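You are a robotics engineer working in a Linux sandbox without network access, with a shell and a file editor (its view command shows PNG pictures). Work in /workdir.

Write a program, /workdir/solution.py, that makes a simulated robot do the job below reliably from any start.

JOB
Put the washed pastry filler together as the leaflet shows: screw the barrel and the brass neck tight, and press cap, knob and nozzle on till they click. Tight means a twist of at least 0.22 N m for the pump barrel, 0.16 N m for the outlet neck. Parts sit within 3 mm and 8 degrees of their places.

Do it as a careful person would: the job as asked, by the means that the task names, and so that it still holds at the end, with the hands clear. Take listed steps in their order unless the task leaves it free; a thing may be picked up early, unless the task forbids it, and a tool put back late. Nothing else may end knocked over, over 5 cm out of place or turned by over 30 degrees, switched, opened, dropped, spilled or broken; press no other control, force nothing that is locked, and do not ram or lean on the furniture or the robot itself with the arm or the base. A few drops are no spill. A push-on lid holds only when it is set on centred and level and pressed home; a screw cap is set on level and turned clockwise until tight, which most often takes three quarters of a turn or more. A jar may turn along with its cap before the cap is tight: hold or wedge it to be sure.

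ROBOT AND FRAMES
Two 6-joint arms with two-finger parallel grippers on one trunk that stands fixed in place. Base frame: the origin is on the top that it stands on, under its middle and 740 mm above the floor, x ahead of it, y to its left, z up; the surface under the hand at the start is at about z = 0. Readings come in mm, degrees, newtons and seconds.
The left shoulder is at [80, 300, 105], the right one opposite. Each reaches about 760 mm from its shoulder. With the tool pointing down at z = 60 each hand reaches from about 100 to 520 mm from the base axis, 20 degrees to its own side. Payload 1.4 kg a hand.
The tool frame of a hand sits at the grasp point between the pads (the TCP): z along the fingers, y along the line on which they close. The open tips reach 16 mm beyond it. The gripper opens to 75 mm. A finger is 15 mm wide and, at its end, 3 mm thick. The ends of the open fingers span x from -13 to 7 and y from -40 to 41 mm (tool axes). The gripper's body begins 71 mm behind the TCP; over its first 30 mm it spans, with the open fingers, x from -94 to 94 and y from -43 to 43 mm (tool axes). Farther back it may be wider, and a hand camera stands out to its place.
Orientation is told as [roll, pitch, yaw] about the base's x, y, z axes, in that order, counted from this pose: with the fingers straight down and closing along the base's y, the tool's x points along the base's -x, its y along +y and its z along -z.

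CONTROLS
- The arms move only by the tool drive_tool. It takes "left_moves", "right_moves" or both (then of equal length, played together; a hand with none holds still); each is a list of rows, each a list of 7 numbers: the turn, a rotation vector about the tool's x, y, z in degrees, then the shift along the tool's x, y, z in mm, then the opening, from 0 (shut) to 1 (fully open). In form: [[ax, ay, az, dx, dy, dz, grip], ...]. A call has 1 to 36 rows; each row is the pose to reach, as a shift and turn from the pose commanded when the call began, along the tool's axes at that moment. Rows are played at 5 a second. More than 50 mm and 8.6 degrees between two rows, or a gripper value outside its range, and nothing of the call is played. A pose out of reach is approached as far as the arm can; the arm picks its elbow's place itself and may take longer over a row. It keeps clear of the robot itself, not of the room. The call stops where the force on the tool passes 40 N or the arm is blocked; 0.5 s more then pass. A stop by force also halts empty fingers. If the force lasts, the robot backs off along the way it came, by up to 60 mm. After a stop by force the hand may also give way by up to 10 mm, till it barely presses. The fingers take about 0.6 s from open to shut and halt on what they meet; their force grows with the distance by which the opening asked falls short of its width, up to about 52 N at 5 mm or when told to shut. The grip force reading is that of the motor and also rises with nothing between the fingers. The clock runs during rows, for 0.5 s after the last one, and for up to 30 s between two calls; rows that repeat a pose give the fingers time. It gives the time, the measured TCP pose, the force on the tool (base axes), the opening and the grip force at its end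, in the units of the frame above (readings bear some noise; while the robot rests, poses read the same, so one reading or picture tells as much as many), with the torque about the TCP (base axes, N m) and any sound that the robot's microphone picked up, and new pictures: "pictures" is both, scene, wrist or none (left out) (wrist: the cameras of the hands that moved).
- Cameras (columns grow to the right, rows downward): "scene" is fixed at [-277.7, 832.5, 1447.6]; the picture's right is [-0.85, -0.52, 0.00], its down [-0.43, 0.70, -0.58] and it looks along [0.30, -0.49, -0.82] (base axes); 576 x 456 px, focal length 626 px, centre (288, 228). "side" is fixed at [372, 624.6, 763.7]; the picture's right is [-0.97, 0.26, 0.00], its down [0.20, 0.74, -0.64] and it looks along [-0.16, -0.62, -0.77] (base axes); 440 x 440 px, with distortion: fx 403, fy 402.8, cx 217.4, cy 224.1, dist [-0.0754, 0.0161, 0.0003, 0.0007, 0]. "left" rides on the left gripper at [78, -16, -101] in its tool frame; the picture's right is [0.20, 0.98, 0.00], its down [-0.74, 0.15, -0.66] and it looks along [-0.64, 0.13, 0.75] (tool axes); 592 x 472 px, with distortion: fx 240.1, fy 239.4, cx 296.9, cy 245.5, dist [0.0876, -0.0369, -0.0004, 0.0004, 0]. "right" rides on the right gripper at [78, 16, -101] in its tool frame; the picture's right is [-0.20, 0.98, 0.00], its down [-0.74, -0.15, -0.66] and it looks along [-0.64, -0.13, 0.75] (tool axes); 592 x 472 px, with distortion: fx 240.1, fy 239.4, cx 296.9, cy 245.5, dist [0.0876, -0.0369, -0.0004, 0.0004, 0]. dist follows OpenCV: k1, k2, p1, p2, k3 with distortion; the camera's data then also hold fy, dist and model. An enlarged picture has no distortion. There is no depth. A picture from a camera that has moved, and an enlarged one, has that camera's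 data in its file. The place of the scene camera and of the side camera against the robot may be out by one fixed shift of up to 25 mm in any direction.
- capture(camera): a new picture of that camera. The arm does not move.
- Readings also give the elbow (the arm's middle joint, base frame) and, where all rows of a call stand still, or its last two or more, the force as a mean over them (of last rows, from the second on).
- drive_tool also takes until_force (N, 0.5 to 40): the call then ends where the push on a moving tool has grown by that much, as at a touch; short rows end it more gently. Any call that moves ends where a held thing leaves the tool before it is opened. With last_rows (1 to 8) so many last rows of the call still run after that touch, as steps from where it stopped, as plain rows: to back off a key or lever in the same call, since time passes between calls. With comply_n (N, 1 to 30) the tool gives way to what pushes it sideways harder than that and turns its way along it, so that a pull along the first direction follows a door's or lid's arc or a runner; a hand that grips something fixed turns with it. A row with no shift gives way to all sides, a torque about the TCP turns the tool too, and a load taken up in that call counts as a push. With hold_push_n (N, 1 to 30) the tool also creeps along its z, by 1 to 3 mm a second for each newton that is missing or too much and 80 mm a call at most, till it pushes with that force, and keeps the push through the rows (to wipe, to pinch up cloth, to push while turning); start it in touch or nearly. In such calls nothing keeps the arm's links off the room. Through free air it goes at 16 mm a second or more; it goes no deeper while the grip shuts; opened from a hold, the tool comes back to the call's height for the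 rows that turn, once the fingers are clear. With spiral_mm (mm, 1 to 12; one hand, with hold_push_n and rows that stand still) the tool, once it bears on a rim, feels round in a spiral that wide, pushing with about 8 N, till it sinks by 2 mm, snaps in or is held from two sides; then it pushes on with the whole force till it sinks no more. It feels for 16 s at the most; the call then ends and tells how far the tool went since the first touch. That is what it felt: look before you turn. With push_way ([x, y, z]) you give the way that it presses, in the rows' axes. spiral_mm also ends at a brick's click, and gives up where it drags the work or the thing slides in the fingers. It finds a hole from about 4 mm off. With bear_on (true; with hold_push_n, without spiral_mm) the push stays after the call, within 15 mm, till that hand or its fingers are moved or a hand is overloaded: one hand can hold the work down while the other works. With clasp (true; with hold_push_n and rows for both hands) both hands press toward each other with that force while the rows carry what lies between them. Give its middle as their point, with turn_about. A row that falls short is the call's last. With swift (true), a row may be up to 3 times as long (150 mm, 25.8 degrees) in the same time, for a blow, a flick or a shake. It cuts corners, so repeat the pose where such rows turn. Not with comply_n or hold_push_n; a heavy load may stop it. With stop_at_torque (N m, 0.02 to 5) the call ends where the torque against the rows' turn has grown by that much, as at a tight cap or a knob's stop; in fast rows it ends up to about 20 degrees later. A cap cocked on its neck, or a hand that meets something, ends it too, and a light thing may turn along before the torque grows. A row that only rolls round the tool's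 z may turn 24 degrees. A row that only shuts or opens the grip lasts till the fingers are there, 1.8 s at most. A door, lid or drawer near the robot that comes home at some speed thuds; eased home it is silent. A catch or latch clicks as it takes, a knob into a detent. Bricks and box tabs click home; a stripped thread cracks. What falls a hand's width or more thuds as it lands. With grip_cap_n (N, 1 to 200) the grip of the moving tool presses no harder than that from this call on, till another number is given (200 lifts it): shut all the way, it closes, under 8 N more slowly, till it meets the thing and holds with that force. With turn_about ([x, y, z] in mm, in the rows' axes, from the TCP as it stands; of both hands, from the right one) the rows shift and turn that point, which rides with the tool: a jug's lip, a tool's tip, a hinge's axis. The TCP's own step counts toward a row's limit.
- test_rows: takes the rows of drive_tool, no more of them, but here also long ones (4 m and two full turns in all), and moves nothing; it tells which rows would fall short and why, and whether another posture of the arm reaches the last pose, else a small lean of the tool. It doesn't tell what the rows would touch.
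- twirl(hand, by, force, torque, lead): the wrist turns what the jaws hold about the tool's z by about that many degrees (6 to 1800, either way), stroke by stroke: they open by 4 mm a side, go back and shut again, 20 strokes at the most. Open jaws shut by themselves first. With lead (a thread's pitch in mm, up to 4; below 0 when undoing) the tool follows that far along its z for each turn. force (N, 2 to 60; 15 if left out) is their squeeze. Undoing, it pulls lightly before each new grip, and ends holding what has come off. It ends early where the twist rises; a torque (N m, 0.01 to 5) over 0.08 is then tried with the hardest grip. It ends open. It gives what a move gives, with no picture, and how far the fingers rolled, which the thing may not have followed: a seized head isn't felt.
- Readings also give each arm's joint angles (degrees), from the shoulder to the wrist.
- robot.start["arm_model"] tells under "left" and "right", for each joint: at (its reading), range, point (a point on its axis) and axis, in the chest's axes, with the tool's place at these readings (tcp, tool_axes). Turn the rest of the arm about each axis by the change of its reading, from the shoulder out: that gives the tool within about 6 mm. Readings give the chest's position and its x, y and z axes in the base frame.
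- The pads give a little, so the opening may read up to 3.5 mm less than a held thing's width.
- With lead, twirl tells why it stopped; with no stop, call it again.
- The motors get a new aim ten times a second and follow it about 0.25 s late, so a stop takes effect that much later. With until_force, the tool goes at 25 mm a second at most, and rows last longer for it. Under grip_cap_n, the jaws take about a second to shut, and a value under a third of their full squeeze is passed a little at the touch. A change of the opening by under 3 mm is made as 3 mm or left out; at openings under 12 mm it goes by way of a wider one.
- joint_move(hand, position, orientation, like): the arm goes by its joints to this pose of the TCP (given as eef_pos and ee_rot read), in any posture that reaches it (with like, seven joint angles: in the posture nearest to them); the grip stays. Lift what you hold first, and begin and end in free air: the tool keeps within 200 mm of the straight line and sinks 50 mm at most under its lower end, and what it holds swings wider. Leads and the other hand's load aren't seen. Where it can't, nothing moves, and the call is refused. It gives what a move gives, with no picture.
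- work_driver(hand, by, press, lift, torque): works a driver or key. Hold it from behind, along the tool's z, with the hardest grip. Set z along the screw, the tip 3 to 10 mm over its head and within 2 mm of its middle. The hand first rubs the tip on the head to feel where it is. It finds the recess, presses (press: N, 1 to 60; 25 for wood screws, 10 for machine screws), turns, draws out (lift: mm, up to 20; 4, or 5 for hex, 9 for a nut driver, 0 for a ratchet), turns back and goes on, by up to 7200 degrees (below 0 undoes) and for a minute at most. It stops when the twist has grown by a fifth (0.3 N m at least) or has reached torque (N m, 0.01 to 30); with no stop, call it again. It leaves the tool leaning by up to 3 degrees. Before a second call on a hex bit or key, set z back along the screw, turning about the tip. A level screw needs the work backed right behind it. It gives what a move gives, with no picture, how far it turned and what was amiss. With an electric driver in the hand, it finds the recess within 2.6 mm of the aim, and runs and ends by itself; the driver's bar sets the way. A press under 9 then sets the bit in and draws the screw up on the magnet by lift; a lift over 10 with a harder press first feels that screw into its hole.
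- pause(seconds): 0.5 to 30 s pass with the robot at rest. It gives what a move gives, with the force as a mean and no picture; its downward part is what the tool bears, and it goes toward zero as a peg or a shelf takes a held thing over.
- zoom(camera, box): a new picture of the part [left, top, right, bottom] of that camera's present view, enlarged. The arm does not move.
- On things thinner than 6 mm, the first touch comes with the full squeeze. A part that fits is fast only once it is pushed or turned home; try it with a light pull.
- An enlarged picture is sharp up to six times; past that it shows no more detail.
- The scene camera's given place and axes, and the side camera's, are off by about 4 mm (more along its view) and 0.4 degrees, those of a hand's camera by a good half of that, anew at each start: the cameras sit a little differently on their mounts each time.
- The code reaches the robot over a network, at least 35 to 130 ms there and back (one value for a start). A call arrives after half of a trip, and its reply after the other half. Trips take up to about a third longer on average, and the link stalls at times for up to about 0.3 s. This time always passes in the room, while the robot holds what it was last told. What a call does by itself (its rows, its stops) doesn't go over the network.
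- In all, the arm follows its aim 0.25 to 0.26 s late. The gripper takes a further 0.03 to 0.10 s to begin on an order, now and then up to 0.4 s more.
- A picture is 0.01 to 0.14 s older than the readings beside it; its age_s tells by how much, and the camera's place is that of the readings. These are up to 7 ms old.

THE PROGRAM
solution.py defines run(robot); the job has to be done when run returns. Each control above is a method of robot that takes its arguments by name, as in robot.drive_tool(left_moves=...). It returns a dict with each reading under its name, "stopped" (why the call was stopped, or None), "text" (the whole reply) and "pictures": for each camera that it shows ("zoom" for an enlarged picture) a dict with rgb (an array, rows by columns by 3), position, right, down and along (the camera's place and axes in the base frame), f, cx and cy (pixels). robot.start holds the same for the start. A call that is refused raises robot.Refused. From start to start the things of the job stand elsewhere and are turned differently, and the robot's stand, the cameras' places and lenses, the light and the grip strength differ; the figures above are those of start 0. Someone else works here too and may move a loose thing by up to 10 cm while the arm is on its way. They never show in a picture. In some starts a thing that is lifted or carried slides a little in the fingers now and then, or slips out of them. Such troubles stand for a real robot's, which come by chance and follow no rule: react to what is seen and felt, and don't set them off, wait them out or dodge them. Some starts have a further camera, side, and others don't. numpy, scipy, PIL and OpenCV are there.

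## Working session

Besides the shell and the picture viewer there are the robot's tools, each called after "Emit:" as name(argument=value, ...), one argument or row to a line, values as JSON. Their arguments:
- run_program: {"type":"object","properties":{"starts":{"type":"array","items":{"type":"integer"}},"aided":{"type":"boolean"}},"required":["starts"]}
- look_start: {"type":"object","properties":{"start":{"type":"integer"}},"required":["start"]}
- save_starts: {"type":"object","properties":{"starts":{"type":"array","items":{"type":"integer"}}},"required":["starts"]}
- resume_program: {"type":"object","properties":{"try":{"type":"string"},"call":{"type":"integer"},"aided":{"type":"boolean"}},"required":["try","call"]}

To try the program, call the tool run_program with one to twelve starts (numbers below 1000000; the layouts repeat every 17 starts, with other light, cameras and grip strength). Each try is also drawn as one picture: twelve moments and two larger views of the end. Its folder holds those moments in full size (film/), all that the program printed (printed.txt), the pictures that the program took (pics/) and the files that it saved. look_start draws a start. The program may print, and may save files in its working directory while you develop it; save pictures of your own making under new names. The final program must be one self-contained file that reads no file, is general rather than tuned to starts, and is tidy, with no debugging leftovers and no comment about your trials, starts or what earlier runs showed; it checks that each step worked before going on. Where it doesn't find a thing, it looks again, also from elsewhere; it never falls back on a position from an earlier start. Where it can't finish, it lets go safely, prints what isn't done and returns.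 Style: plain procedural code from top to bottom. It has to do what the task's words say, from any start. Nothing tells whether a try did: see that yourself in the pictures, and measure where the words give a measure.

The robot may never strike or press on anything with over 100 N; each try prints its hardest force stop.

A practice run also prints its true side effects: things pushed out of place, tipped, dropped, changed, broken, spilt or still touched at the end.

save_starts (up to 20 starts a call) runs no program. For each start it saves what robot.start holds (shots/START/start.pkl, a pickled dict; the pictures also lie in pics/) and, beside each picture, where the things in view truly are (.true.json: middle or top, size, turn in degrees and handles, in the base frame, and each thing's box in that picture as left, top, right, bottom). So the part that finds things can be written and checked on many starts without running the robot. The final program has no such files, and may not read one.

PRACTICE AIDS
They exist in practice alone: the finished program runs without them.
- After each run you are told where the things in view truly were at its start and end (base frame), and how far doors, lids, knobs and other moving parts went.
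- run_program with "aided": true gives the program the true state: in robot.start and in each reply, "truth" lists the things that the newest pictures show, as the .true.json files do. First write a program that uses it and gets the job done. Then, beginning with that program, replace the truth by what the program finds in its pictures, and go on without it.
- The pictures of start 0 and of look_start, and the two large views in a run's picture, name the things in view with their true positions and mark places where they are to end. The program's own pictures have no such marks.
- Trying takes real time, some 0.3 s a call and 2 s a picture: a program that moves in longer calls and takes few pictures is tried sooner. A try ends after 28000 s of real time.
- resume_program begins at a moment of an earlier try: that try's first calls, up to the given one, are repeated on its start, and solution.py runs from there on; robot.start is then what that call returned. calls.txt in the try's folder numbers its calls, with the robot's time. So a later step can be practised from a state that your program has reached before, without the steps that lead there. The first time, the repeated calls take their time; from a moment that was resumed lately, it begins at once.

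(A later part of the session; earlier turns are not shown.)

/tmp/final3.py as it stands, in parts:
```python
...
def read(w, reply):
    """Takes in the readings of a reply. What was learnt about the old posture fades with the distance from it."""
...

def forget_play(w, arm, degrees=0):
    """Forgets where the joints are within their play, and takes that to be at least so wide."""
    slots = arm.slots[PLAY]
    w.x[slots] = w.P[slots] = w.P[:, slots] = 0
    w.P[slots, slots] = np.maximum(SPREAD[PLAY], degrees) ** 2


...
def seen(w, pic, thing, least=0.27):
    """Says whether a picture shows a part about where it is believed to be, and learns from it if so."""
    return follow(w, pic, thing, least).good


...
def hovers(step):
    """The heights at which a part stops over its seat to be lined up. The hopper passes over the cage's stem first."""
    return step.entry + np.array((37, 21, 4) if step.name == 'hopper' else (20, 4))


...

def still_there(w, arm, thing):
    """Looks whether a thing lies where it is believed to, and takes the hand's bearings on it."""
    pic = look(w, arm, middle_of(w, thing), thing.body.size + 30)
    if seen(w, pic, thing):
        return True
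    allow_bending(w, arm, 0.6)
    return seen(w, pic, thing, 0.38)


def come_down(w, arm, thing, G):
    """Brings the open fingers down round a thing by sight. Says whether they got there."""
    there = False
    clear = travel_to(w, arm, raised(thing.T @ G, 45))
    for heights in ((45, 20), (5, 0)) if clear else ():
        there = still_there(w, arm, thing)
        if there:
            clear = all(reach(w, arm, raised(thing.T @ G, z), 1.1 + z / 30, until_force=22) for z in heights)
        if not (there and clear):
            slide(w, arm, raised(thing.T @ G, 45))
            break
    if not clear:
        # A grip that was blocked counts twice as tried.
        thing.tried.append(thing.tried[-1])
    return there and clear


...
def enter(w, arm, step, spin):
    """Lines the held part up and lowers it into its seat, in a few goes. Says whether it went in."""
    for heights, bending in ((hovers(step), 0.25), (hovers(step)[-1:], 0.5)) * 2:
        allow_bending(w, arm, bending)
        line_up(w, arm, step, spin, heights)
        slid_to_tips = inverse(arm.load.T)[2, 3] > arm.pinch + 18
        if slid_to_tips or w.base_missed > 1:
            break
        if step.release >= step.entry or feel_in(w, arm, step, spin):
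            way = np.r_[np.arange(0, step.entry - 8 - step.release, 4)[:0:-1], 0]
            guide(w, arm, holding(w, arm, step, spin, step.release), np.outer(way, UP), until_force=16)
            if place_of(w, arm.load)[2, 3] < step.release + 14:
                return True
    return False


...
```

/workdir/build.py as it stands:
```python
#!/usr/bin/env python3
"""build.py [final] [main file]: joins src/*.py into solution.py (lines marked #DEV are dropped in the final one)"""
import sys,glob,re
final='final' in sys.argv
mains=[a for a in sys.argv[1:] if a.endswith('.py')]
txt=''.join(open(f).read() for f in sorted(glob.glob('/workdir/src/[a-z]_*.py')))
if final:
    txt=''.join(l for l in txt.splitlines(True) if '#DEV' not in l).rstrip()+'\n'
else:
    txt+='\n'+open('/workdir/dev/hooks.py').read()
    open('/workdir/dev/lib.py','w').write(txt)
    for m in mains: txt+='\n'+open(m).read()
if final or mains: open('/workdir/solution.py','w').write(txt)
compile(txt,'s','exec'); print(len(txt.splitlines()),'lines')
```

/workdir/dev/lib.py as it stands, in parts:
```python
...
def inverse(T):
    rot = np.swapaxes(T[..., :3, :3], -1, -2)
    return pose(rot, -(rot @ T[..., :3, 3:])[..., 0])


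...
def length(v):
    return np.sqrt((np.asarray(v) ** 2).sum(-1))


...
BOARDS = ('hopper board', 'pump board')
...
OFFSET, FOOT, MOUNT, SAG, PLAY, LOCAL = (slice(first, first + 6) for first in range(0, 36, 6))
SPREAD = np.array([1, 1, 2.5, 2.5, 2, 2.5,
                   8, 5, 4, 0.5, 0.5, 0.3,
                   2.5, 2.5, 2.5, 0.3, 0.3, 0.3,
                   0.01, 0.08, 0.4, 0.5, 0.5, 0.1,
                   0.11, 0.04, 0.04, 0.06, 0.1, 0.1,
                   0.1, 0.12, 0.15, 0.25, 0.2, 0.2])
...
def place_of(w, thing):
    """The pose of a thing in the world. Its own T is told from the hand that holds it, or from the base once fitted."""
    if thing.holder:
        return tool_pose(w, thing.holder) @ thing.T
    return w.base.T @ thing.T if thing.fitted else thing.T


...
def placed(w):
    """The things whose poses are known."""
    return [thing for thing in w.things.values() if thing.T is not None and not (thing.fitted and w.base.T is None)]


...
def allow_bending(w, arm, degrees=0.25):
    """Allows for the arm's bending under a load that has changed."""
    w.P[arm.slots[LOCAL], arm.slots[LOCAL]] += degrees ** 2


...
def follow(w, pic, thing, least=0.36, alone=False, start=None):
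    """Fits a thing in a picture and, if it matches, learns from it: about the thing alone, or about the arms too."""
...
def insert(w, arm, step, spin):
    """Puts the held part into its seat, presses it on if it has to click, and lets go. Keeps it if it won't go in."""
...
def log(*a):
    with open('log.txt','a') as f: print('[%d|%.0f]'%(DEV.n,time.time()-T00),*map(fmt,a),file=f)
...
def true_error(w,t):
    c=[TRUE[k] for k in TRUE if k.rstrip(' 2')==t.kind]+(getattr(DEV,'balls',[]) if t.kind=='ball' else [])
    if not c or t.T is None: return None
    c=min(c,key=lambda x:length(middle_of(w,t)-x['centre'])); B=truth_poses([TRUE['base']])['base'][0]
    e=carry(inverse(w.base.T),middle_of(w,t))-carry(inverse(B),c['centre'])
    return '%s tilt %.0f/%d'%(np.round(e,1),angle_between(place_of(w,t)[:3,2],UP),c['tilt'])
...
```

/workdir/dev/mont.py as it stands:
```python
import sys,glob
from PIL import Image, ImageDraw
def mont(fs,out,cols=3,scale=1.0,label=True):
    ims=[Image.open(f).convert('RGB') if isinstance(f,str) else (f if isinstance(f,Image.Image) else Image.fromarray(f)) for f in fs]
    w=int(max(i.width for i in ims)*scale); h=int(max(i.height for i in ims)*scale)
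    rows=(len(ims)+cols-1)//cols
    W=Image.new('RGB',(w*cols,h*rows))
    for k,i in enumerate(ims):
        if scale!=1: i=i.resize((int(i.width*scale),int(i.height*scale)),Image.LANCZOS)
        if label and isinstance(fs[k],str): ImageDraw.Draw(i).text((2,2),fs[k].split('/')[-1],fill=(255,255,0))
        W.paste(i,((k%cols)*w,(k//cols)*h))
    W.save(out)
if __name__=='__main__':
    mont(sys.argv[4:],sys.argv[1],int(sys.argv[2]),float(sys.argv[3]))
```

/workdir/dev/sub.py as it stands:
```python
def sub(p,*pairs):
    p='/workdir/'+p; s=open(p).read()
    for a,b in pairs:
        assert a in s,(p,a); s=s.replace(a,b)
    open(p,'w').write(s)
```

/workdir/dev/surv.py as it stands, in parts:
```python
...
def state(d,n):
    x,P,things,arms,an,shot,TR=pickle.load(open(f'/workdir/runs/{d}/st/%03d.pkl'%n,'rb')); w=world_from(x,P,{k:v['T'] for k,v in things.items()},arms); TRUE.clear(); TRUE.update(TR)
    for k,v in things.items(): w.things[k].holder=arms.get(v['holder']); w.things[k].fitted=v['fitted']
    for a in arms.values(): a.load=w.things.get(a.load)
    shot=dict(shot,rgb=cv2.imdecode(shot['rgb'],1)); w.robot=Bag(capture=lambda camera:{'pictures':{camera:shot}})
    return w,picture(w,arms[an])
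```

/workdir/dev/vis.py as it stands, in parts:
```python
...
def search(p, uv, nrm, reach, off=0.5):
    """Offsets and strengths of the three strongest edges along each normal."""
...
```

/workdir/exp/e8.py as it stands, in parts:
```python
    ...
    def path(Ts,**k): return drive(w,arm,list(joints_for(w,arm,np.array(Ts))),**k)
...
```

```bash
cd /workdir && export OMP_NUM_THREADS=1 OPENBLAS_NUM_THREADS=1; python3 build.py >/dev/null; cp /tmp/final3.py solution.py; grep -n "^def doubt_all" -A14 src/*.py | cut -d- -f3-; sed -n 58,135p src/g_survey.py; cat > /tmp/b1.py <<'E'
import sys; sys.path.insert(0,'/workdir/dev')
from surv import *
import lib
np.set_printoptions(precision=1,suppress=True,linewidth=150)
for n in (793,795,808,826,829):
  for mode in ('plain','bend.6','foot4','prior'):
    w,pic=state('045_start138',n); arm=pic.arm
    if mode=='plain' and n==793:
        for a in w.arms.values(): print(a.name,w.x[a.slots].reshape(6,6),np.sqrt(np.diag(w.P))[a.slots].reshape(6,6),sep='\n')
    if mode=='bend.6': allow_bending(w,arm,0.6)
    if mode=='foot4': s=arm.slots[FOOT][:3]; w.P[s,s]+=16
    if mode=='prior': s=arm.slots; w.P[s,s]+=SPREAD**2*np.repeat([1,1,0,1,1,1],6)
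    f=follow(w,pic,w.base)
    print(n,mode,'%.2f %.1f'%(f.match,f.surprise),f.step,true_error(w,w.things['nozzle']))
E
python3 /tmp/b1.py
```

```text
src/g_survey.py:113:def doubt_all(w):
    """Forgets the things, apart from the fitted parts and the base under them, and doubts the arms' bearings."""
    for thing in standing(w):
        if not (thing.fitted or thing.name == 'stand' or (thing is w.base and begun(w))):
            put(w, thing, None)
    for arm in w.arms.values():
        w.P[arm.slots, arm.slots] += SPREAD ** 2 / 2


def find_fixtures(w, aside):
    """Finds the base and the boards, with the first glance turned aside. Says whether all were found."""
    base, places = first_glance(w, aside)
    if base is None:
        return False
    near, boards, scores = base[:3, 3], [w.things[name] for name in BOARDS], np.zeros((2, 2))
    if w.base.T is not None:
        return w.base.T, boards
    centre, radius = (np.mean(boards, 0), 160) if len(boards) == 2 else (AHEAD, 600)
    bases = guesses(w, w.base, pics, [centre], radius)
    return bases[0][1] if bases else None, boards


def overlook(w, arm, near, avoid=()):
    """A picture of a place from high above it, in a list; an empty one if the arm can't get there."""
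    return [enlarged(w, arm, near, 190)] if go_and_see(w, arm, near, 320, floor=150, avoid=avoid) else []


def suppose(w, thing, pics, near):
    """How well the base or a board fits all the pictures near a point, and its pose in the last. Nothing is learnt."""
    kept, best = (thing.T, w.P.copy()), (0, None)
    poses = [thing.T for pic in pics if find(w, thing, [pic], [near], 140, 0.2)]
    for T in [T @ turn(2, yaw) for T in poses for yaw in (0, 180)]:
        score = np.mean([best_of(w, thing, [T, flat(T)], [pic], FIXTURE_GUESS, 0) for pic in pics])
        if score > best[0] and thing.T is not None:
            best = score, thing.T
    thing.T, w.P = kept
    return best


def begun(w):
    return any(thing.fitted for thing in w.things.values())


def pin_down(w, arm, thing, near, moved=12):
    """Finds the base or a board near a point, and sets the arm's bearings by it. Says whether it was found.

    If it was known, it is placed anew only where it has moved by so many mm or degrees."""
    pics = []
    for least in (0.53, 0.45, 0.35):
        new = overlook(w, arm, near, ways_to(pics, near))
        pics += new
        score, T = suppose(w, thing, pics, near) if new else (0, None)
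        log('pin', arm.name, thing.name, score)  #DEV
        if score > least:
            if thing is w.base and begun(w):
                # The fitted parts hide the holes that tell its ends apart.
                T = T @ turn(2, 180 * (T[:3, 0] @ thing.T[:3, 0] < 0))
            if thing.T is None or length(unscrew(inverse(thing.T) @ flat(T))) > moved:
                put(w, thing, flat(T), [30, 30, *FLAT, 8])
            if follow(w, pics[-1], thing, 0.3, start=inverse(pics[-1].pose) @ T).good:
                return True
    return False


def keep_room_for_leaflet(w, base):
    """Keeps the arms out of the room behind the base until the leaflet has been seen there."""
    behind = flat(base) @ turn(2, 180 * (base[:2, 1] @ base[:2, 3] < 0))
    put(w, w.things['leaflet'], behind @ shift(0, LEAFLET, 0))


def doubt_all(w):
    """Forgets the things, apart from the fitted parts and the base under them, and doubts the arms' bearings."""
    for thing in standing(w):
        if not (thing.fitted or thing.name == 'stand' or (thing is w.base and begun(w))):
            put(w, thing, None)
    for arm in w.arms.values():
        w.P[arm.slots, arm.slots] += SPREAD ** 2 / 2


def find_fixtures(w, aside):
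    """Finds the base and the boards, with the first glance turned aside. Says whether all were found."""
    base, places = first_glance(w, aside)
    if base is None:
        return False
    near, boards, scores = base[:3, 3], [w.things[name] for name in BOARDS], np.zeros((2, 2))
    keep_room_for_leaflet(w, base)
    for arm, moved in zip(sorted(w.arms.values(), key=lambda arm: length(arm.foot[:3, 3] - near)), (12, np.inf)):
        if not pin_down(w, arm, w.base, near + 30 * UP, moved) and not begun(w):
            return False
        keep_room_for_leaflet(w, w.base.T)
    # The boards look much alike, so they are told apart by the pairing that fits best.
    for i, place in enumerate(places):
        pics = overlook(w, nearest_arm(w, place - near), place)
left
[[ 0.2  0.1 -0.7  0.8  0.5 -1.7]
 [ 1.9  1.2  0.1  0.  -0.7  0. ]
 [-0.7 -1.7  1.6  0.1 -0.1  0.1]
 [ 0.   0.   0.2  0.6  0.3 -0. ]
 [ 0.   0.   0.   0.  -0.  -0. ]
 [ 0.   0.   0.   0.  -0.  -0. ]]
[[0.3 0.1 0.6 0.3 0.1 0.2]
 [0.8 0.6 1.1 0.1 0.1 0.3]
 [0.3 0.2 0.3 0.1 0.1 0.1]
 [0.  0.  0.1 0.2 0.3 0.1]
 [0.1 0.  0.  0.1 0.1 0.1]
 [0.1 0.1 0.1 0.2 0.2 0.2]]
right
[[  0.9  -1.4   1.5  -4.5   0.9  -1.7]
 [-15.1   3.2   2.7  -0.1  -0.5   0.1]
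 [ -1.9  -4.4  -0.2   0.1  -0.1   0. ]
 [  0.    0.1  -0.1   0.6   1.1   0. ]
 [ -0.    0.   -0.    0.    0.    0. ]
 [ -0.    0.   -0.   -0.    0.    0. ]]
[[0.3 0.2 0.4 0.2 0.1 0.2]
 [0.5 0.5 0.7 0.1 0.1 0.3]
 [0.3 0.2 0.2 0.1 0.1 0.1]
 [0.  0.  0.1 0.1 0.3 0.1]
 [0.1 0.  0.  0.1 0.1 0.1]
 [0.3 0.3 0.3 0.4 0.3 0.3]]
793 plain 0.71 3.2 [-0.8 -0.4 -0.2 -0.4  0.1  0.1] [-4.3  1.3  0.7] tilt 1/1
793 bend.6 0.77 6.6 [-5.2 -0.5 -0.3 -0.6  0.3  0.3] [-0.4  0.6  1.1] tilt 1/1
793 foot4 0.78 2.8 [-5.2 -0.5 -0.3 -0.6 -0.   0.2] [0.2 0.9 0.7] tilt 1/1
793 prior 0.79 0.7 [-5.2 -0.6 -0.4 -0.7 -0.1  0.2] [0.4 0.6 0.7] tilt 1/1
795 plain 0.71 1.3 [-0.4 -0.6 -0.3 -0.1 -0.1  0.2] [-4.1  1.   0.8] tilt 0/1
795 bend.6 0.72 0.6 [-0.4 -0.6 -0.4 -0.2 -0.1  0.2] [-3.9  0.8  0.9] tilt 0/1
795 foot4 0.75 2.6 [-5.  -0.6 -0.3 -0.1 -0.1  0.2] [0.6 1.  0.8] tilt 0/1
795 prior 0.77 0.6 [-5.  -0.7 -0.5 -0.3 -0.2  0.2] [0.8 0.7 0.8] tilt 0/1
808 plain 0.70 0.4 [-0.2 -0.1  0.1 -0.2  0.   0.1] [-4.8  0.3 -0.1] tilt 0/0
808 bend.6 0.71 0.3 [-0.2 -0.1  0.1 -0.2 -0.   0.1] [-4.8  0.3 -0.2] tilt 0/0
808 foot4 0.78 1.3 [-5.  -0.1  0.  -0.2  0.1  0.1] [-0.1  0.1  0. ] tilt 0/0
808 prior 0.77 0.5 [-5.  -0.1  0.  -0.2  0.   0.1] [-0.1  0.1 -0. ] tilt 0/0
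826 plain 0.61 2.2 [-0.4 -0.6 -1.3 -0.2 -0.2  0.2] [0.1 1.1 0.1] tilt 0/1
826 bend.6 0.70 12.1 [-6.4 -0.8 -0.7 -0.4  0.4  0.3] [0.1 1.1 0.1] tilt 0/1
826 foot4 0.70 2.8 [-6.2 -0.7 -1.2 -0.3 -0.   0.2] [0.1 1.1 0.1] tilt 0/1
826 prior 0.71 0.7 [-6.5 -0.7 -0.9 -0.4  0.3  0.2] [0.1 1.1 0.1] tilt 0/1
829 plain 0.56 1.4 [-1.1  0.3 -0.3 -0.   0.1 -0.1] [-0.5  0.8  3.9] tilt 1/1
829 bend.6 0.56 0.3 [-1.1  0.4 -0.5 -0.1  0.1 -0.2] [-0.5  0.8  3.9] tilt 1/1
829 foot4 0.56 0.5 [-1.1  0.4 -0.6 -0.   0.  -0.2] [-0.5  0.8  3.9] tilt 1/1
829 prior 0.57 0.0 [-1.1  0.4 -0.5 -0.1  0.  -0.2] [-0.5  0.8  3.9] tilt 1/1
```

```bash
cd /workdir && export OMP_NUM_THREADS=1 OPENBLAS_NUM_THREADS=1; cat > /tmp/b2.py <<'E'
import sys,re,os; sys.path.insert(0,'/workdir/dev')
from surv import *
import lib
lib.log=lambda *a:None
np.set_printoptions(precision=1,suppress=True,linewidth=150)
runs=sorted(glob.glob('/workdir/runs/042_*')+glob.glob('/workdir/runs/045_*'))[int(sys.argv[1])::2]
tot=0;jumps=0
def err(w,th):
    return np.array([float(v) for v in re.search(r'\[([^\]]*)\]',str(true_error(w,th))).group(1).split()])
for d in runs:
    ns=[int(re.match(r'\[(\d+)',l).group(1)) for l in open(d+'/log.txt') if 'over seat' in l]
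    for n in ns:
        if not os.path.exists(d+'/st/%03d.pkl'%n): continue
        w,pic=state(d.split('/')[-1],n); arm=pic.arm
        if not arm.load: continue
        T0=place_of(w,arm.load); rel0=(inverse(w.base.T)@T0)[:3,3]
        try: e0=err(w,arm.load)
        except Exception: continue
        s=arm.slots[FOOT][:3]; w.P[s,s]+=16
        f=follow(w,pic,w.base)
        for t in placed(w):
            if t.fitted or t.name in BOARDS: follow(w,pic,t)
        rel=(inverse(w.base.T)@place_of(w,arm.load))[:3,3]; e1=err(w,arm.load); tot+=1
        if length(rel-rel0)>1.2: jumps+=1; print(d[-3:],n,arm.load.name,'%.2f'%f.match,f.good,e0,e1,flush=True)
print('total',tot,'jumps',jumps)
E
(python3 /tmp/b2.py 0 > /tmp/b2a.txt 2>&1 &); timeout 400 python3 /tmp/b2.py 1 > /tmp/b2b.txt 2>&1; sleep 8; cat /tmp/b2a.txt /tmp/b2b.txt
cat > /tmp/b3.py <<'E'
import glob,re,collections,numpy as np
num=lambda s:np.array([float(v) for v in s.split()])
real=collections.defaultdict(list); ghost=[]
for f in sorted(glob.glob('/workdir/runs/0[234][0-9]_*/log.txt')):
    on=False; last=None; k=0
    for l in open(f):
        n=l.split('|')[0]; l=l.split('] ',1)[-1]
        if l.startswith('plan'): on=True; k=0
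        if 'close' in l or 'CP' in l: on=False
        m=re.search(r'see (\w+)(?: 2)? \((\S+) (\S+) (\S+) \[([^\]]*)\]\) \d+ \[([^\]]*)\]',l)
        if on and m and n!=last:
            last=n; k+=1; e=np.linalg.norm(num(m.group(6))); st=np.linalg.norm(num(m.group(5))[:3])
            if e>14: ghost.append((float(m.group(2)),m.group(1),k,round(e),round(st,1),f[14:26]))
            elif e<4: real[m.group(1)].append((float(m.group(2)),k))
for k,v in real.items():
    a=np.array(v); print(k,len(a),'<.27:',[(x,int(y)) for x,y in a[a[:,0]<=.27].tolist()])
print(len(ghost),sorted(ghost,reverse=True)[:25])
E
python3 /tmp/b3.py
```

```text
124 158 ball 0.76 True [-0.5 -0.1  2.3] [ 0.  -0.  -0.4]
124 185 ball 2 0.70 True [0.9 1.2 3.1] [0.2 0.3 0.4]
124 249 gasket 0.74 True [-0.7  0.2  1.4] [ 0.  -0.8  0.5]
124 393 neck 0.62 True [1.6 0.9 1.5] [ 0.3 -0.3  0.3]
124 553 piston 0.66 True [-1.3  1.3  0.4] [-0.5 -0.3  1.9]
124 661 knob 0.00 False [-0.8  1.1  2.1] [0.3 1.  3.3]
124 699 nozzle 0.70 True [-1.6 -0.8  0. ] [ 0.1  1.2 -1.3]
124 705 nozzle 0.70 True [ 0.1 -0.5 -2.5] [ 0.3  0.4 -1.3]
126 94 ball 0.73 True [-1.1  0.8 -0.7] [ 0.  -0.2 -0. ]
126 294 barrel 0.80 True [-0.2  2.6  1.4] [0.4 0.2 0.2]
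126 299 barrel 0.76 True [-0.  -0.3  0.2] [-1.1  0.  -1.1]
126 313 barrel 0.78 True [-0.3  0.6  1.6] [0.4 0.1 0.5]
126 405 neck 0.71 True [ 1.  -1.9  5.8] [ 0.1 -1.1  3.6]
126 531 cap 0.74 True [0.9 0.4 2.4] [0.9 0.1 0.4]
126 538 cap 0.77 True [1.5 1.4 0.2] [0.9 0.2 0.1]
126 580 knob 0.61 False [0.1 1.2 0.5] [-0.8  0.1  1.6]
126 618 nozzle 0.69 True [0.3 1.2 1.1] [0.  0.3 2.1]
126 656 collar 0.89 True [-0.3 -0.  -0.4] [1.  0.8 0.8]
128 212 ball 2 0.63 True [ 1.  -0.2 -1.2] [-0.6  0.8  0.2]
128 343 barrel 0.77 True [-1.2 -1.   0.8] [-0.2  0.8 -0.3]
128 436 neck 0.68 True [-1.2 -0.8  0.6] [0.3 0.3 1.1]
128 440 neck 0.65 True [-0.9  0.   1.3] [0.6 0.2 1.4]
128 627 piston 0.76 True [1.4 1.1 0.8] [0.5 0.  2.4]
128 657 cap 0.73 True [ 0.1  1.  -0.7] [-0.5  0.7  0.5]
128 768 nozzle 0.75 True [-1.  -0.6  0.1] [4.3 0.2 1.3]
128 804 collar 0.80 True [-0.5  0.1  0.5] [0.4 0.3 1.4]
128 837 hopper 0.63 True [-0.   0.3 -0.3] [-0.3 -0.7  0.3]
130 106 ball 0.61 True [-2.6  1.6  1.3] [-0.3  0.4  0.6]
130 139 ball 2 0.73 True [-0.5  1.4  2. ] [0.9 0.5 0.2]
130 204 cage 0.82 True [0.7 2.8 6.2] [0.5 1.4 4.2]
130 242 gasket 0.76 True [-1.8  1.4 -0.5] [0.2 0.5 0.4]
130 308 barrel 0.74 True [-2.2  1.8  0.3] [ 0.3 -0.2 -0. ]
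130 429 neck 0.54 True [-1.2 -0.6  0.3] [-0.3  0.1 -0. ]
130 546 cap 0.79 True [ 1.5  1.2 -0.6] [0.5 0.4 0.8]
130 555 cap 0.79 True [-0.5 -0.9  1.7] [0.2 0.2 0.7]
130 669 nozzle 0.60 True [-1.4  2.3  0.6] [ 0.4  0.7 -1. ]
130 708 collar 0.85 True [-0.5 -0.3  0.2] [0.8 0.5 0.2]
130 713 collar 0.83 True [-0.4 -0.2  0.9] [0.5 0.5 0.5]
130 746 hopper 0.58 True [-1.9  1.4  0.6] [-0.6  0.   0.8]
132 97 ball 0.70 True [ 0.2  3.7 -5.6] [ 0.1  4.  -4. ]
132 130 ball 2 0.72 True [-0.7  1.1 -1.4] [-0.   0.7  0.9]
132 165 cage 0.78 True [0.8 0.2 1.4] [-0.3  0.3  2.4]
132 197 gasket 0.71 True [ 0.9 -0.2 -1.7] [ 0.6  0.3 -0.1]
132 274 barrel 0.70 True [-0.6  1.8  1.1] [ 0.3  0.8 -0.4]
132 398 neck 0.63 True [2.1 2.1 1.5] [1.1 1.3 0.3]
132 400 neck 0.57 True [0.5 2.3 0.4] [-0.2  0.3  0.6]
132 519 cap 0.89 True [0.4 0.3 0.6] [1.8 1.2 1.6]
132 688 hopper 0.70 True [-0.2 -0.3  0.3] [-0.7  0.8  1.3]
134 99 ball 0.63 True [-3.  -0.9  4.4] [-1.3 -1.4  3.3]
134 163 cage 0.60 True [-0.7  1.5  0.4] [0.9 0.2 0.6]
134 194 gasket 0.56 True [ 0.3 -0.9  2.8] [ 1.8 -1.8  0.5]
134 249 barrel 0.70 True [-0.4  2.7  2.1] [ 0.7 -0.2  0.5]
134 483 piston 0.85 True [ 1.  -0.4  0.7] [-0.   0.5  0.8]
134 518 cap 0.84 True [-1.5  0.3  1.4] [0.6 1.  1.7]
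134 521 cap 0.86 True [ 1.1 -0.2  0.7] [-0.1 -0.1  1.5]
134 567 knob 0.90 True [ 0.3  0.5 -0.2] [-0.9  0.5  0.4]
134 630 nozzle 0.52 True [0.1 1.8 2.6] [ 0.7  0.  -0.1]
138 136 ball 2 0.67 True [-4.5  4.5 -2.1] [-0.8  2.7 -2.7]
138 143 ball 2 0.60 True [-2.2  3.1 -2.6] [-1.1  2.1 -2.1]
138 232 cage 0.67 True [-1.7  4.4  2.5] [-1.2  1.9  0. ]
138 270 gasket 0.85 True [ 0.8 -1.2 -0.4] [ 0.  -0.3  0.8]
138 334 barrel 0.63 True [-2.3  1.2 -0.3] [-0.3  0.1 -0.1]
138 425 neck 0.55 True [-6.9  0.1  1.4] [-4.9  1.9 -1.3]
138 428 neck 0.65 True [-6.2  0.7 -1. ] [-0.3  1.  -1.2]
138 443 neck 0.69 True [-5.7  1.2  0.3] [0.2 0.1 1.5]
138 456 neck 0.59 True [-6.1  0.6 -0.4] [-1.3  1.5 -0.6]
138 459 neck 0.67 True [-4.7  1.7 -0.4] [ 0.2  1.3 -0.7]
138 609 piston 0.73 True [-1.2  0.4  0.6] [0.3 0.7 1.2]
138 691 knob 0.75 True [-1.5  0.3  0.4] [0.4 0.4 0.5]
138 793 nozzle 0.78 True [-5.   1.9  0.4] [0.2 0.9 0.7]
138 795 nozzle 0.75 True [-4.6  0.9  0.6] [0.6 1.  0.8]
138 808 nozzle 0.78 True [-5.   0.6 -0. ] [-0.1  0.1  0. ]
138 868 collar 0.79 True [-2.5  1.1  0.6] [0.  1.3 1.3]
138 871 collar 0.77 True [-0.5  0.1  1.5] [0.7 0.3 1.3]
138 902 hopper 0.54 True [ 0.3 -0.1 -0.1] [-1.2 -0.3  2.4]
total 205 jumps 75
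125 99 ball 0.62 True [-1.3  0.4 -1. ] [ 0.4  1.  -0.8]
125 137 ball 2 0.78 True [-0.3  0.2 -2.5] [-0.7  2.4 -2.5]
125 314 barrel 0.66 True [-0.2 -0.3  0.6] [ 0.3  0.7 -0.3]
125 426 neck 0.79 True [-1.6 -0.7  1.6] [0.3 0.2 1.7]
125 548 cap 0.79 True [-0.9 -0.9  1.2] [0.  0.5 1.6]
125 620 knob 0.76 True [-0.7  1.6  2.2] [-0.8 -0.1 -0.5]
125 626 knob 0.76 True [-1.4  0.8  1. ] [-0.6 -0.3  0. ]
125 659 nozzle 0.77 True [-1.6 -0.5  0.4] [0.6 0.5 0.7]
125 661 nozzle 0.79 True [-0.7  0.1  0.7] [0.6 0.2 0.7]
125 691 collar 0.77 True [-1.1 -0.   0.4] [0.1 0.7 0.8]
125 725 hopper 0.61 True [-0.3 -0.8 -0.3] [-0.1 -0.6  1. ]
125 841 cover 0.47 True [0.1 0.9 0.6] [1.3 1.2 0.5]
127 98 ball 0.73 True [-2.9  0.7  3.9] [-0.5 -0.9  1.9]
127 128 ball 2 0.71 True [-0.7  1.8  4.1] [0.1 0.8 0.7]
127 162 cage 0.83 True [-0.3  1.   0.2] [-0.3 -0.2  0.9]
127 179 cage 0.79 True [2.1 0.2 3. ] [0.7 0.  2.3]
127 247 cage 0.72 True [-1.3  1.8 -0. ] [0.5 0.8 0. ]
127 391 barrel 0.72 True [1.7 0.1 3.2] [ 0.9 -1.2  2.4]
127 488 neck 0.72 True [-0.2 -0.7  1.8] [-0.   0.6  0.6]
127 600 cap 0.76 True [0.5 2.2 0.6] [-1.2  0.8  0.5]
127 669 knob 0.80 True [-2.7  2.8  0.4] [0.1 0.2 0.3]
127 737 nozzle 0.69 True [-1.2  3.1  0.7] [ 0.6  0.5 -1.4]
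127 924 cover 0.51 True [-1.2  1.9  0.3] [0.4 1.2 0.2]
129 123 ball 2 0.63 True [-0.6 -1.2  3.2] [-0.7 -0.7  1.9]
129 175 cage 0.66 True [1.1 1.9 2. ] [0.2 0.3 1.6]
129 327 neck 0.65 True [-1.4 -2.   0.2] [0.9 0.4 0.7]
129 429 piston 0.61 True [-0.9  0.7  0.1] [-0.6 -0.2  1.1]
129 468 cap 0.62 True [-1.2  1.2 -0.6] [-0.6  0.4  0.3]
129 511 knob 0.63 True [-0.2  1.1 -1.1] [-0.3  0.3  0.1]
129 683 nozzle 0.75 True [-2.  -0.9  1.2] [ 0.6  1.  -0.3]
129 723 collar 0.76 True [-0.9  1.   0.3] [ 1.4 -0.5  0.3]
131 158 ball 0.72 True [0.  0.2 2.4] [-0.2 -0.5  1.1]
131 187 ball 2 0.68 True [0.  0.9 4.2] [-0.3  0.   0.9]
131 245 gasket 0.74 True [0.4 1.2 1.8] [-0.4  0.7  0.3]
131 280 barrel 0.65 True [ 2.   0.6 -0.8] [ 0.4 -0.1  0.9]
131 376 neck 0.77 True [-1.1  1.4  3.1] [ 0.1 -0.5  1.8]
133 181 ball 0.71 True [-4.3  0.2 -1.4] [ 0.1 -0.1  0.2]
133 185 ball 0.66 True [-1.   0.2  0.2] [ 0.3  0.4 -0.2]
133 219 ball 2 0.64 True [-5.9  0.9 -7.3] [-3.7  0.4 -5.8]
133 249 cage 0.67 True [-4.7 -1.6 -1.1] [-0.7  0.7  0. ]
133 294 gasket 0.73 True [-1.9  1.6 -1.8] [0.7 1.  0.3]
133 360 barrel 0.51 True [-1.3  2.3  2.1] [0.2 1.  0.7]
133 482 neck 0.61 True [0.2 2.3 1.2] [ 0.8 -0.1  0.1]
133 484 neck 0.62 True [0.7 1.9 0.1] [0.4 0.6 0.4]
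133 703 cap 0.86 True [0.3 1.4 0.3] [1.7 0.7 1. ]
133 750 knob 0.81 True [-1.   2.9  0.5] [-0.6  1.3  1. ]
133 813 nozzle 0.76 True [-1.2  1.7 -0.8] [ 0.7  0.7 -0.4]
133 858 collar 0.74 True [-1.2  1.8  0.7] [0.5 0.9 0.9]
133 898 hopper 0.70 True [-0.9  0.5  0.3] [-0.3  0.5  1.4]
133 952 cover 0.54 True [-0.1  1.6 -0.6] [-0.7  1.8  0.9]
135 290 barrel 0.79 True [-1.2 -0.   0.4] [ 0.5  0.  -1. ]
135 396 neck 0.74 True [-1.8  1.2  6.9] [-1.2  0.3  5.9]
135 552 piston 0.81 True [0.9 1.  2.3] [0.1 0.3 1. ]
135 584 cap 0.82 True [-0.5  0.9  1.5] [-0.2  0.2  0.3]
135 627 knob 0.79 True [0.7 2.2 0.7] [ 0.6  0.6 -0.1]
135 683 nozzle 0.66 True [-3.8  1.2  1.4] [-1.5  1.4  0.6]
146 103 ball 0.69 True [-2.   1.9  0.6] [0.7 0.7 0.8]
146 133 ball 2 0.59 True [-0.2 -0.1  3.7] [ 0.  -0.8  0.9]
146 198 cage 0.70 True [-2.   1.  -1.1] [-0.   0.2  0.4]
146 230 gasket 0.73 True [-1.5 -0.7  0.6] [-0.1  0.2 -0.3]
146 392 neck 0.70 True [-0.4 -1.4  0.9] [1.3 0.2 1.6]
146 490 piston 0.61 True [-1.1  2.2  3.2] [-0.3  0.4  4.3]
146 547 cap 0.80 True [ 0.2  0.1 -0.1] [-1.7  1.   0.8]
146 607 knob 0.61 True [ 0.3  1.1 -1.2] [-0.   0.4  0.6]
146 708 nozzle 0.81 True [-2.2 -1.5  0. ] [-0.5  0.5 -0.6]
146 711 nozzle 0.77 True [-1.3 -0.8  0.3] [-0.2  0.3  0.2]
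146 753 collar 0.76 True [-1.   0.2 -0.2] [-0.2  0.7  1. ]
146 793 hopper 0.71 True [-1.8  0.8 -0.1] [-0.1 -0.9  0.7]
146 829 cover 0.45 True [-1.   2.8 -0.2] [ 0.6 -7.3 -2.4]
total 194 jumps 69
piston 215 <.27: [(0.19, 2), (0.25, 2), (0.2, 2), (0.19, 2), (0.25, 1), (0.27, 2), (0.18, 2), (0.25, 1), (0.16, 1)]
cap 163 <.27: []
knob 200 <.27: [(0.19, 1), (0.24, 1), (0.25, 1), (0.21, 2), (0.22, 2), (0.25, 1), (0.21, 2), (0.25, 2)]
nozzle 342 <.27: [(0.25, 2), (0.27, 2), (0.27, 2), (0.09, 1), (0.12, 2), (0.27, 2), (0.27, 2), (0.23, 2), (0.05, 1), (0.27, 2), (0.06, 2), (0.07, 1), (0.26, 2), (0.24, 2)]
collar 147 <.27: []
hopper 153 <.27: []
cover 137 <.27: []
ball 351 <.27: [(0.12, 1), (0.21, 1), (0.07, 1), (0.06, 1), (0.08, 1), (0.1, 1), (0.08, 1), (0.07, 1), (0.07, 1), (0.24, 2)]
cage 298 <.27: [(0.06, 2), (0.22, 2), (0.23, 1)]
gasket 183 <.27: []
barrel 235 <.27: [(0.16, 2)]
neck 282 <.27: [(0.11, 1), (0.23, 2), (0.27, 1)]
32 [(0.74, 'cage', 1, 94, np.float64(2.5), '029_start55/'), (0.72, 'cage', 1, 94, np.float64(2.6), '030_start55/'), (0.69, 'cage', 2, 95, np.float64(0.6), '030_start55/'), (0.69, 'cage', 1, 17, np.float64(3.6), '029_start62/'), (0.67, 'cage', 2, 17, np.float64(0.5), '029_start62/'), (0.66, 'cage', 1, 161, np.float64(1.7), '029_start55/'), (0.65, 'cage', 2, 160, np.float64(0.5), '029_start55/'), (0.65, 'cage', 1, 93, np.float64(2.4), '029_start55/'), (0.65, 'cage', 1, 93, np.float64(1.9), '030_start55/'), (0.63, 'cage', 2, 95, np.float64(0.9), '029_start55/'), (0.63, 'cage', 2, 93, np.float64(0.7), '030_start55/'), (0.63, 'cage', 2, 93, np.float64(0.6), '029_start55/'), (0.59, 'cage', 1, 64, np.float64(3.5), '029_start55/'), (0.57, 'cage', 2, 63, np.float64(1.1), '029_start55/'), (0.57, 'cage', 1, 59, np.float64(3.1), '029_start55/'), (0.55, 'cage', 1, 96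, np.float64(1.4), '030_start55/'), (0.53, 'cage', 1, 97, np.float64(1.1), '029_start55/'), (0.44, 'cage', 2, 60, np.float64(0.2), '029_start55/'), (0.43, 'cage', 2, 96, np.float64(0.2), '030_start55/'), (0.41, 'cage', 2, 97, np.float64(0.6), '029_start55/'), (0.34, 'barrel', 1, 475, np.float64(3.9), '038_start111'), (0.16, 'ball', 1, 16, np.float64(5.5), '029_start62/'), (0.1, 'barrel', 1, 541, np.float64(3.1), '038_start111'), (0.08, 'barrel', 2, 475, np.float64(0.2), '038_start111'), (0.04, 'barrel', 2, 175, np.float64(0.2), '035_start87/')]
```

```bash
cd /workdir && python3 - <<'E'
import sys; sys.path.insert(0,'dev')
from sub import sub
sub('src/c_arm.py',('''def forget_play(w, arm, degrees=0):''','''def allow_shift(w, arm, mm):
    """Allows for bearings that were taken on a wrong edge, such as that of a shadow."""
    slots = arm.slots[FOOT][:3]
    w.P[slots, slots] += mm ** 2


def forget_play(w, arm, degrees=0):'''))
sub('src/j_fit.py',('''    for heights, bending in ((hovers(step), 0.25), (hovers(step)[-1:], 0.5)) * 2:
        allow_bending(w, arm, bending)
''','''    high, low = hovers(step), hovers(step)[-1:]
    for heights, bending, astray in ((high, 0.25, 0), (low, 0.5, 0), (high, 0.25, 4), (low, 0.5, 0)):
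        allow_bending(w, arm, bending)
        allow_shift(w, arm, astray)
'''))
sub('src/i_handle.py',('''def still_there(w, arm, thing):
    """Looks whether a thing lies where it is believed to, and takes the hand's bearings on it."""''','''def still_there(w, arm, thing, just_seen):
    """Looks whether a thing lies where it is believed to, and takes the hand's bearings on it.

    For one that has just been seen a faint match will do, as the hand's shadow falls on it from close by."""'''),
("    return seen(w, pic, thing, 0.38)","    return seen(w, pic, thing, 0.2 if just_seen else 0.38)"),
("        there = still_there(w, arm, thing)","        there = still_there(w, arm, thing, there)"))
E
awk 'length>120 && !/#DEV/ {print FILENAME": "FNR}' src/*.py; python3 build.py final && diff /tmp/final3.py solution.py; cp solution.py /tmp/final4.py; python3 -c "
import ast;ast.parse(open('solution.py').read()); import solution"; rm -rf __pycache__
```

```text
2317 lines
543a544,549
> def allow_shift(w, arm, mm):
>     """Allows for bearings that were taken on a wrong edge, such as that of a shadow."""
>     slots = arm.slots[FOOT][:3]
>     w.P[slots, slots] += mm ** 2
> 
> 
1861,1862c1867,1870
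< def still_there(w, arm, thing):
<     """Looks whether a thing lies where it is believed to, and takes the hand's bearings on it."""
---
> def still_there(w, arm, thing, just_seen):
>     """Looks whether a thing lies where it is believed to, and takes the hand's bearings on it.
> 
>     For one that has just been seen a faint match will do, as the hand's shadow falls on it from close by."""
1867c1875
<     return seen(w, pic, thing, 0.38)
---
>     return seen(w, pic, thing, 0.2 if just_seen else 0.38)
1875c1883
<         there = still_there(w, arm, thing)
---
>         there = still_there(w, arm, thing, there)
2058c2066,2067
<     for heights, bending in ((hovers(step), 0.25), (hovers(step)[-1:], 0.5)) * 2:
---
>     high, low = hovers(step), hovers(step)[-1:]
>     for heights, bending, astray in ((high, 0.25, 0), (low, 0.5, 0), (high, 0.25, 4), (low, 0.5, 0)):
2059a2069
>         allow_shift(w, arm, astray)
```

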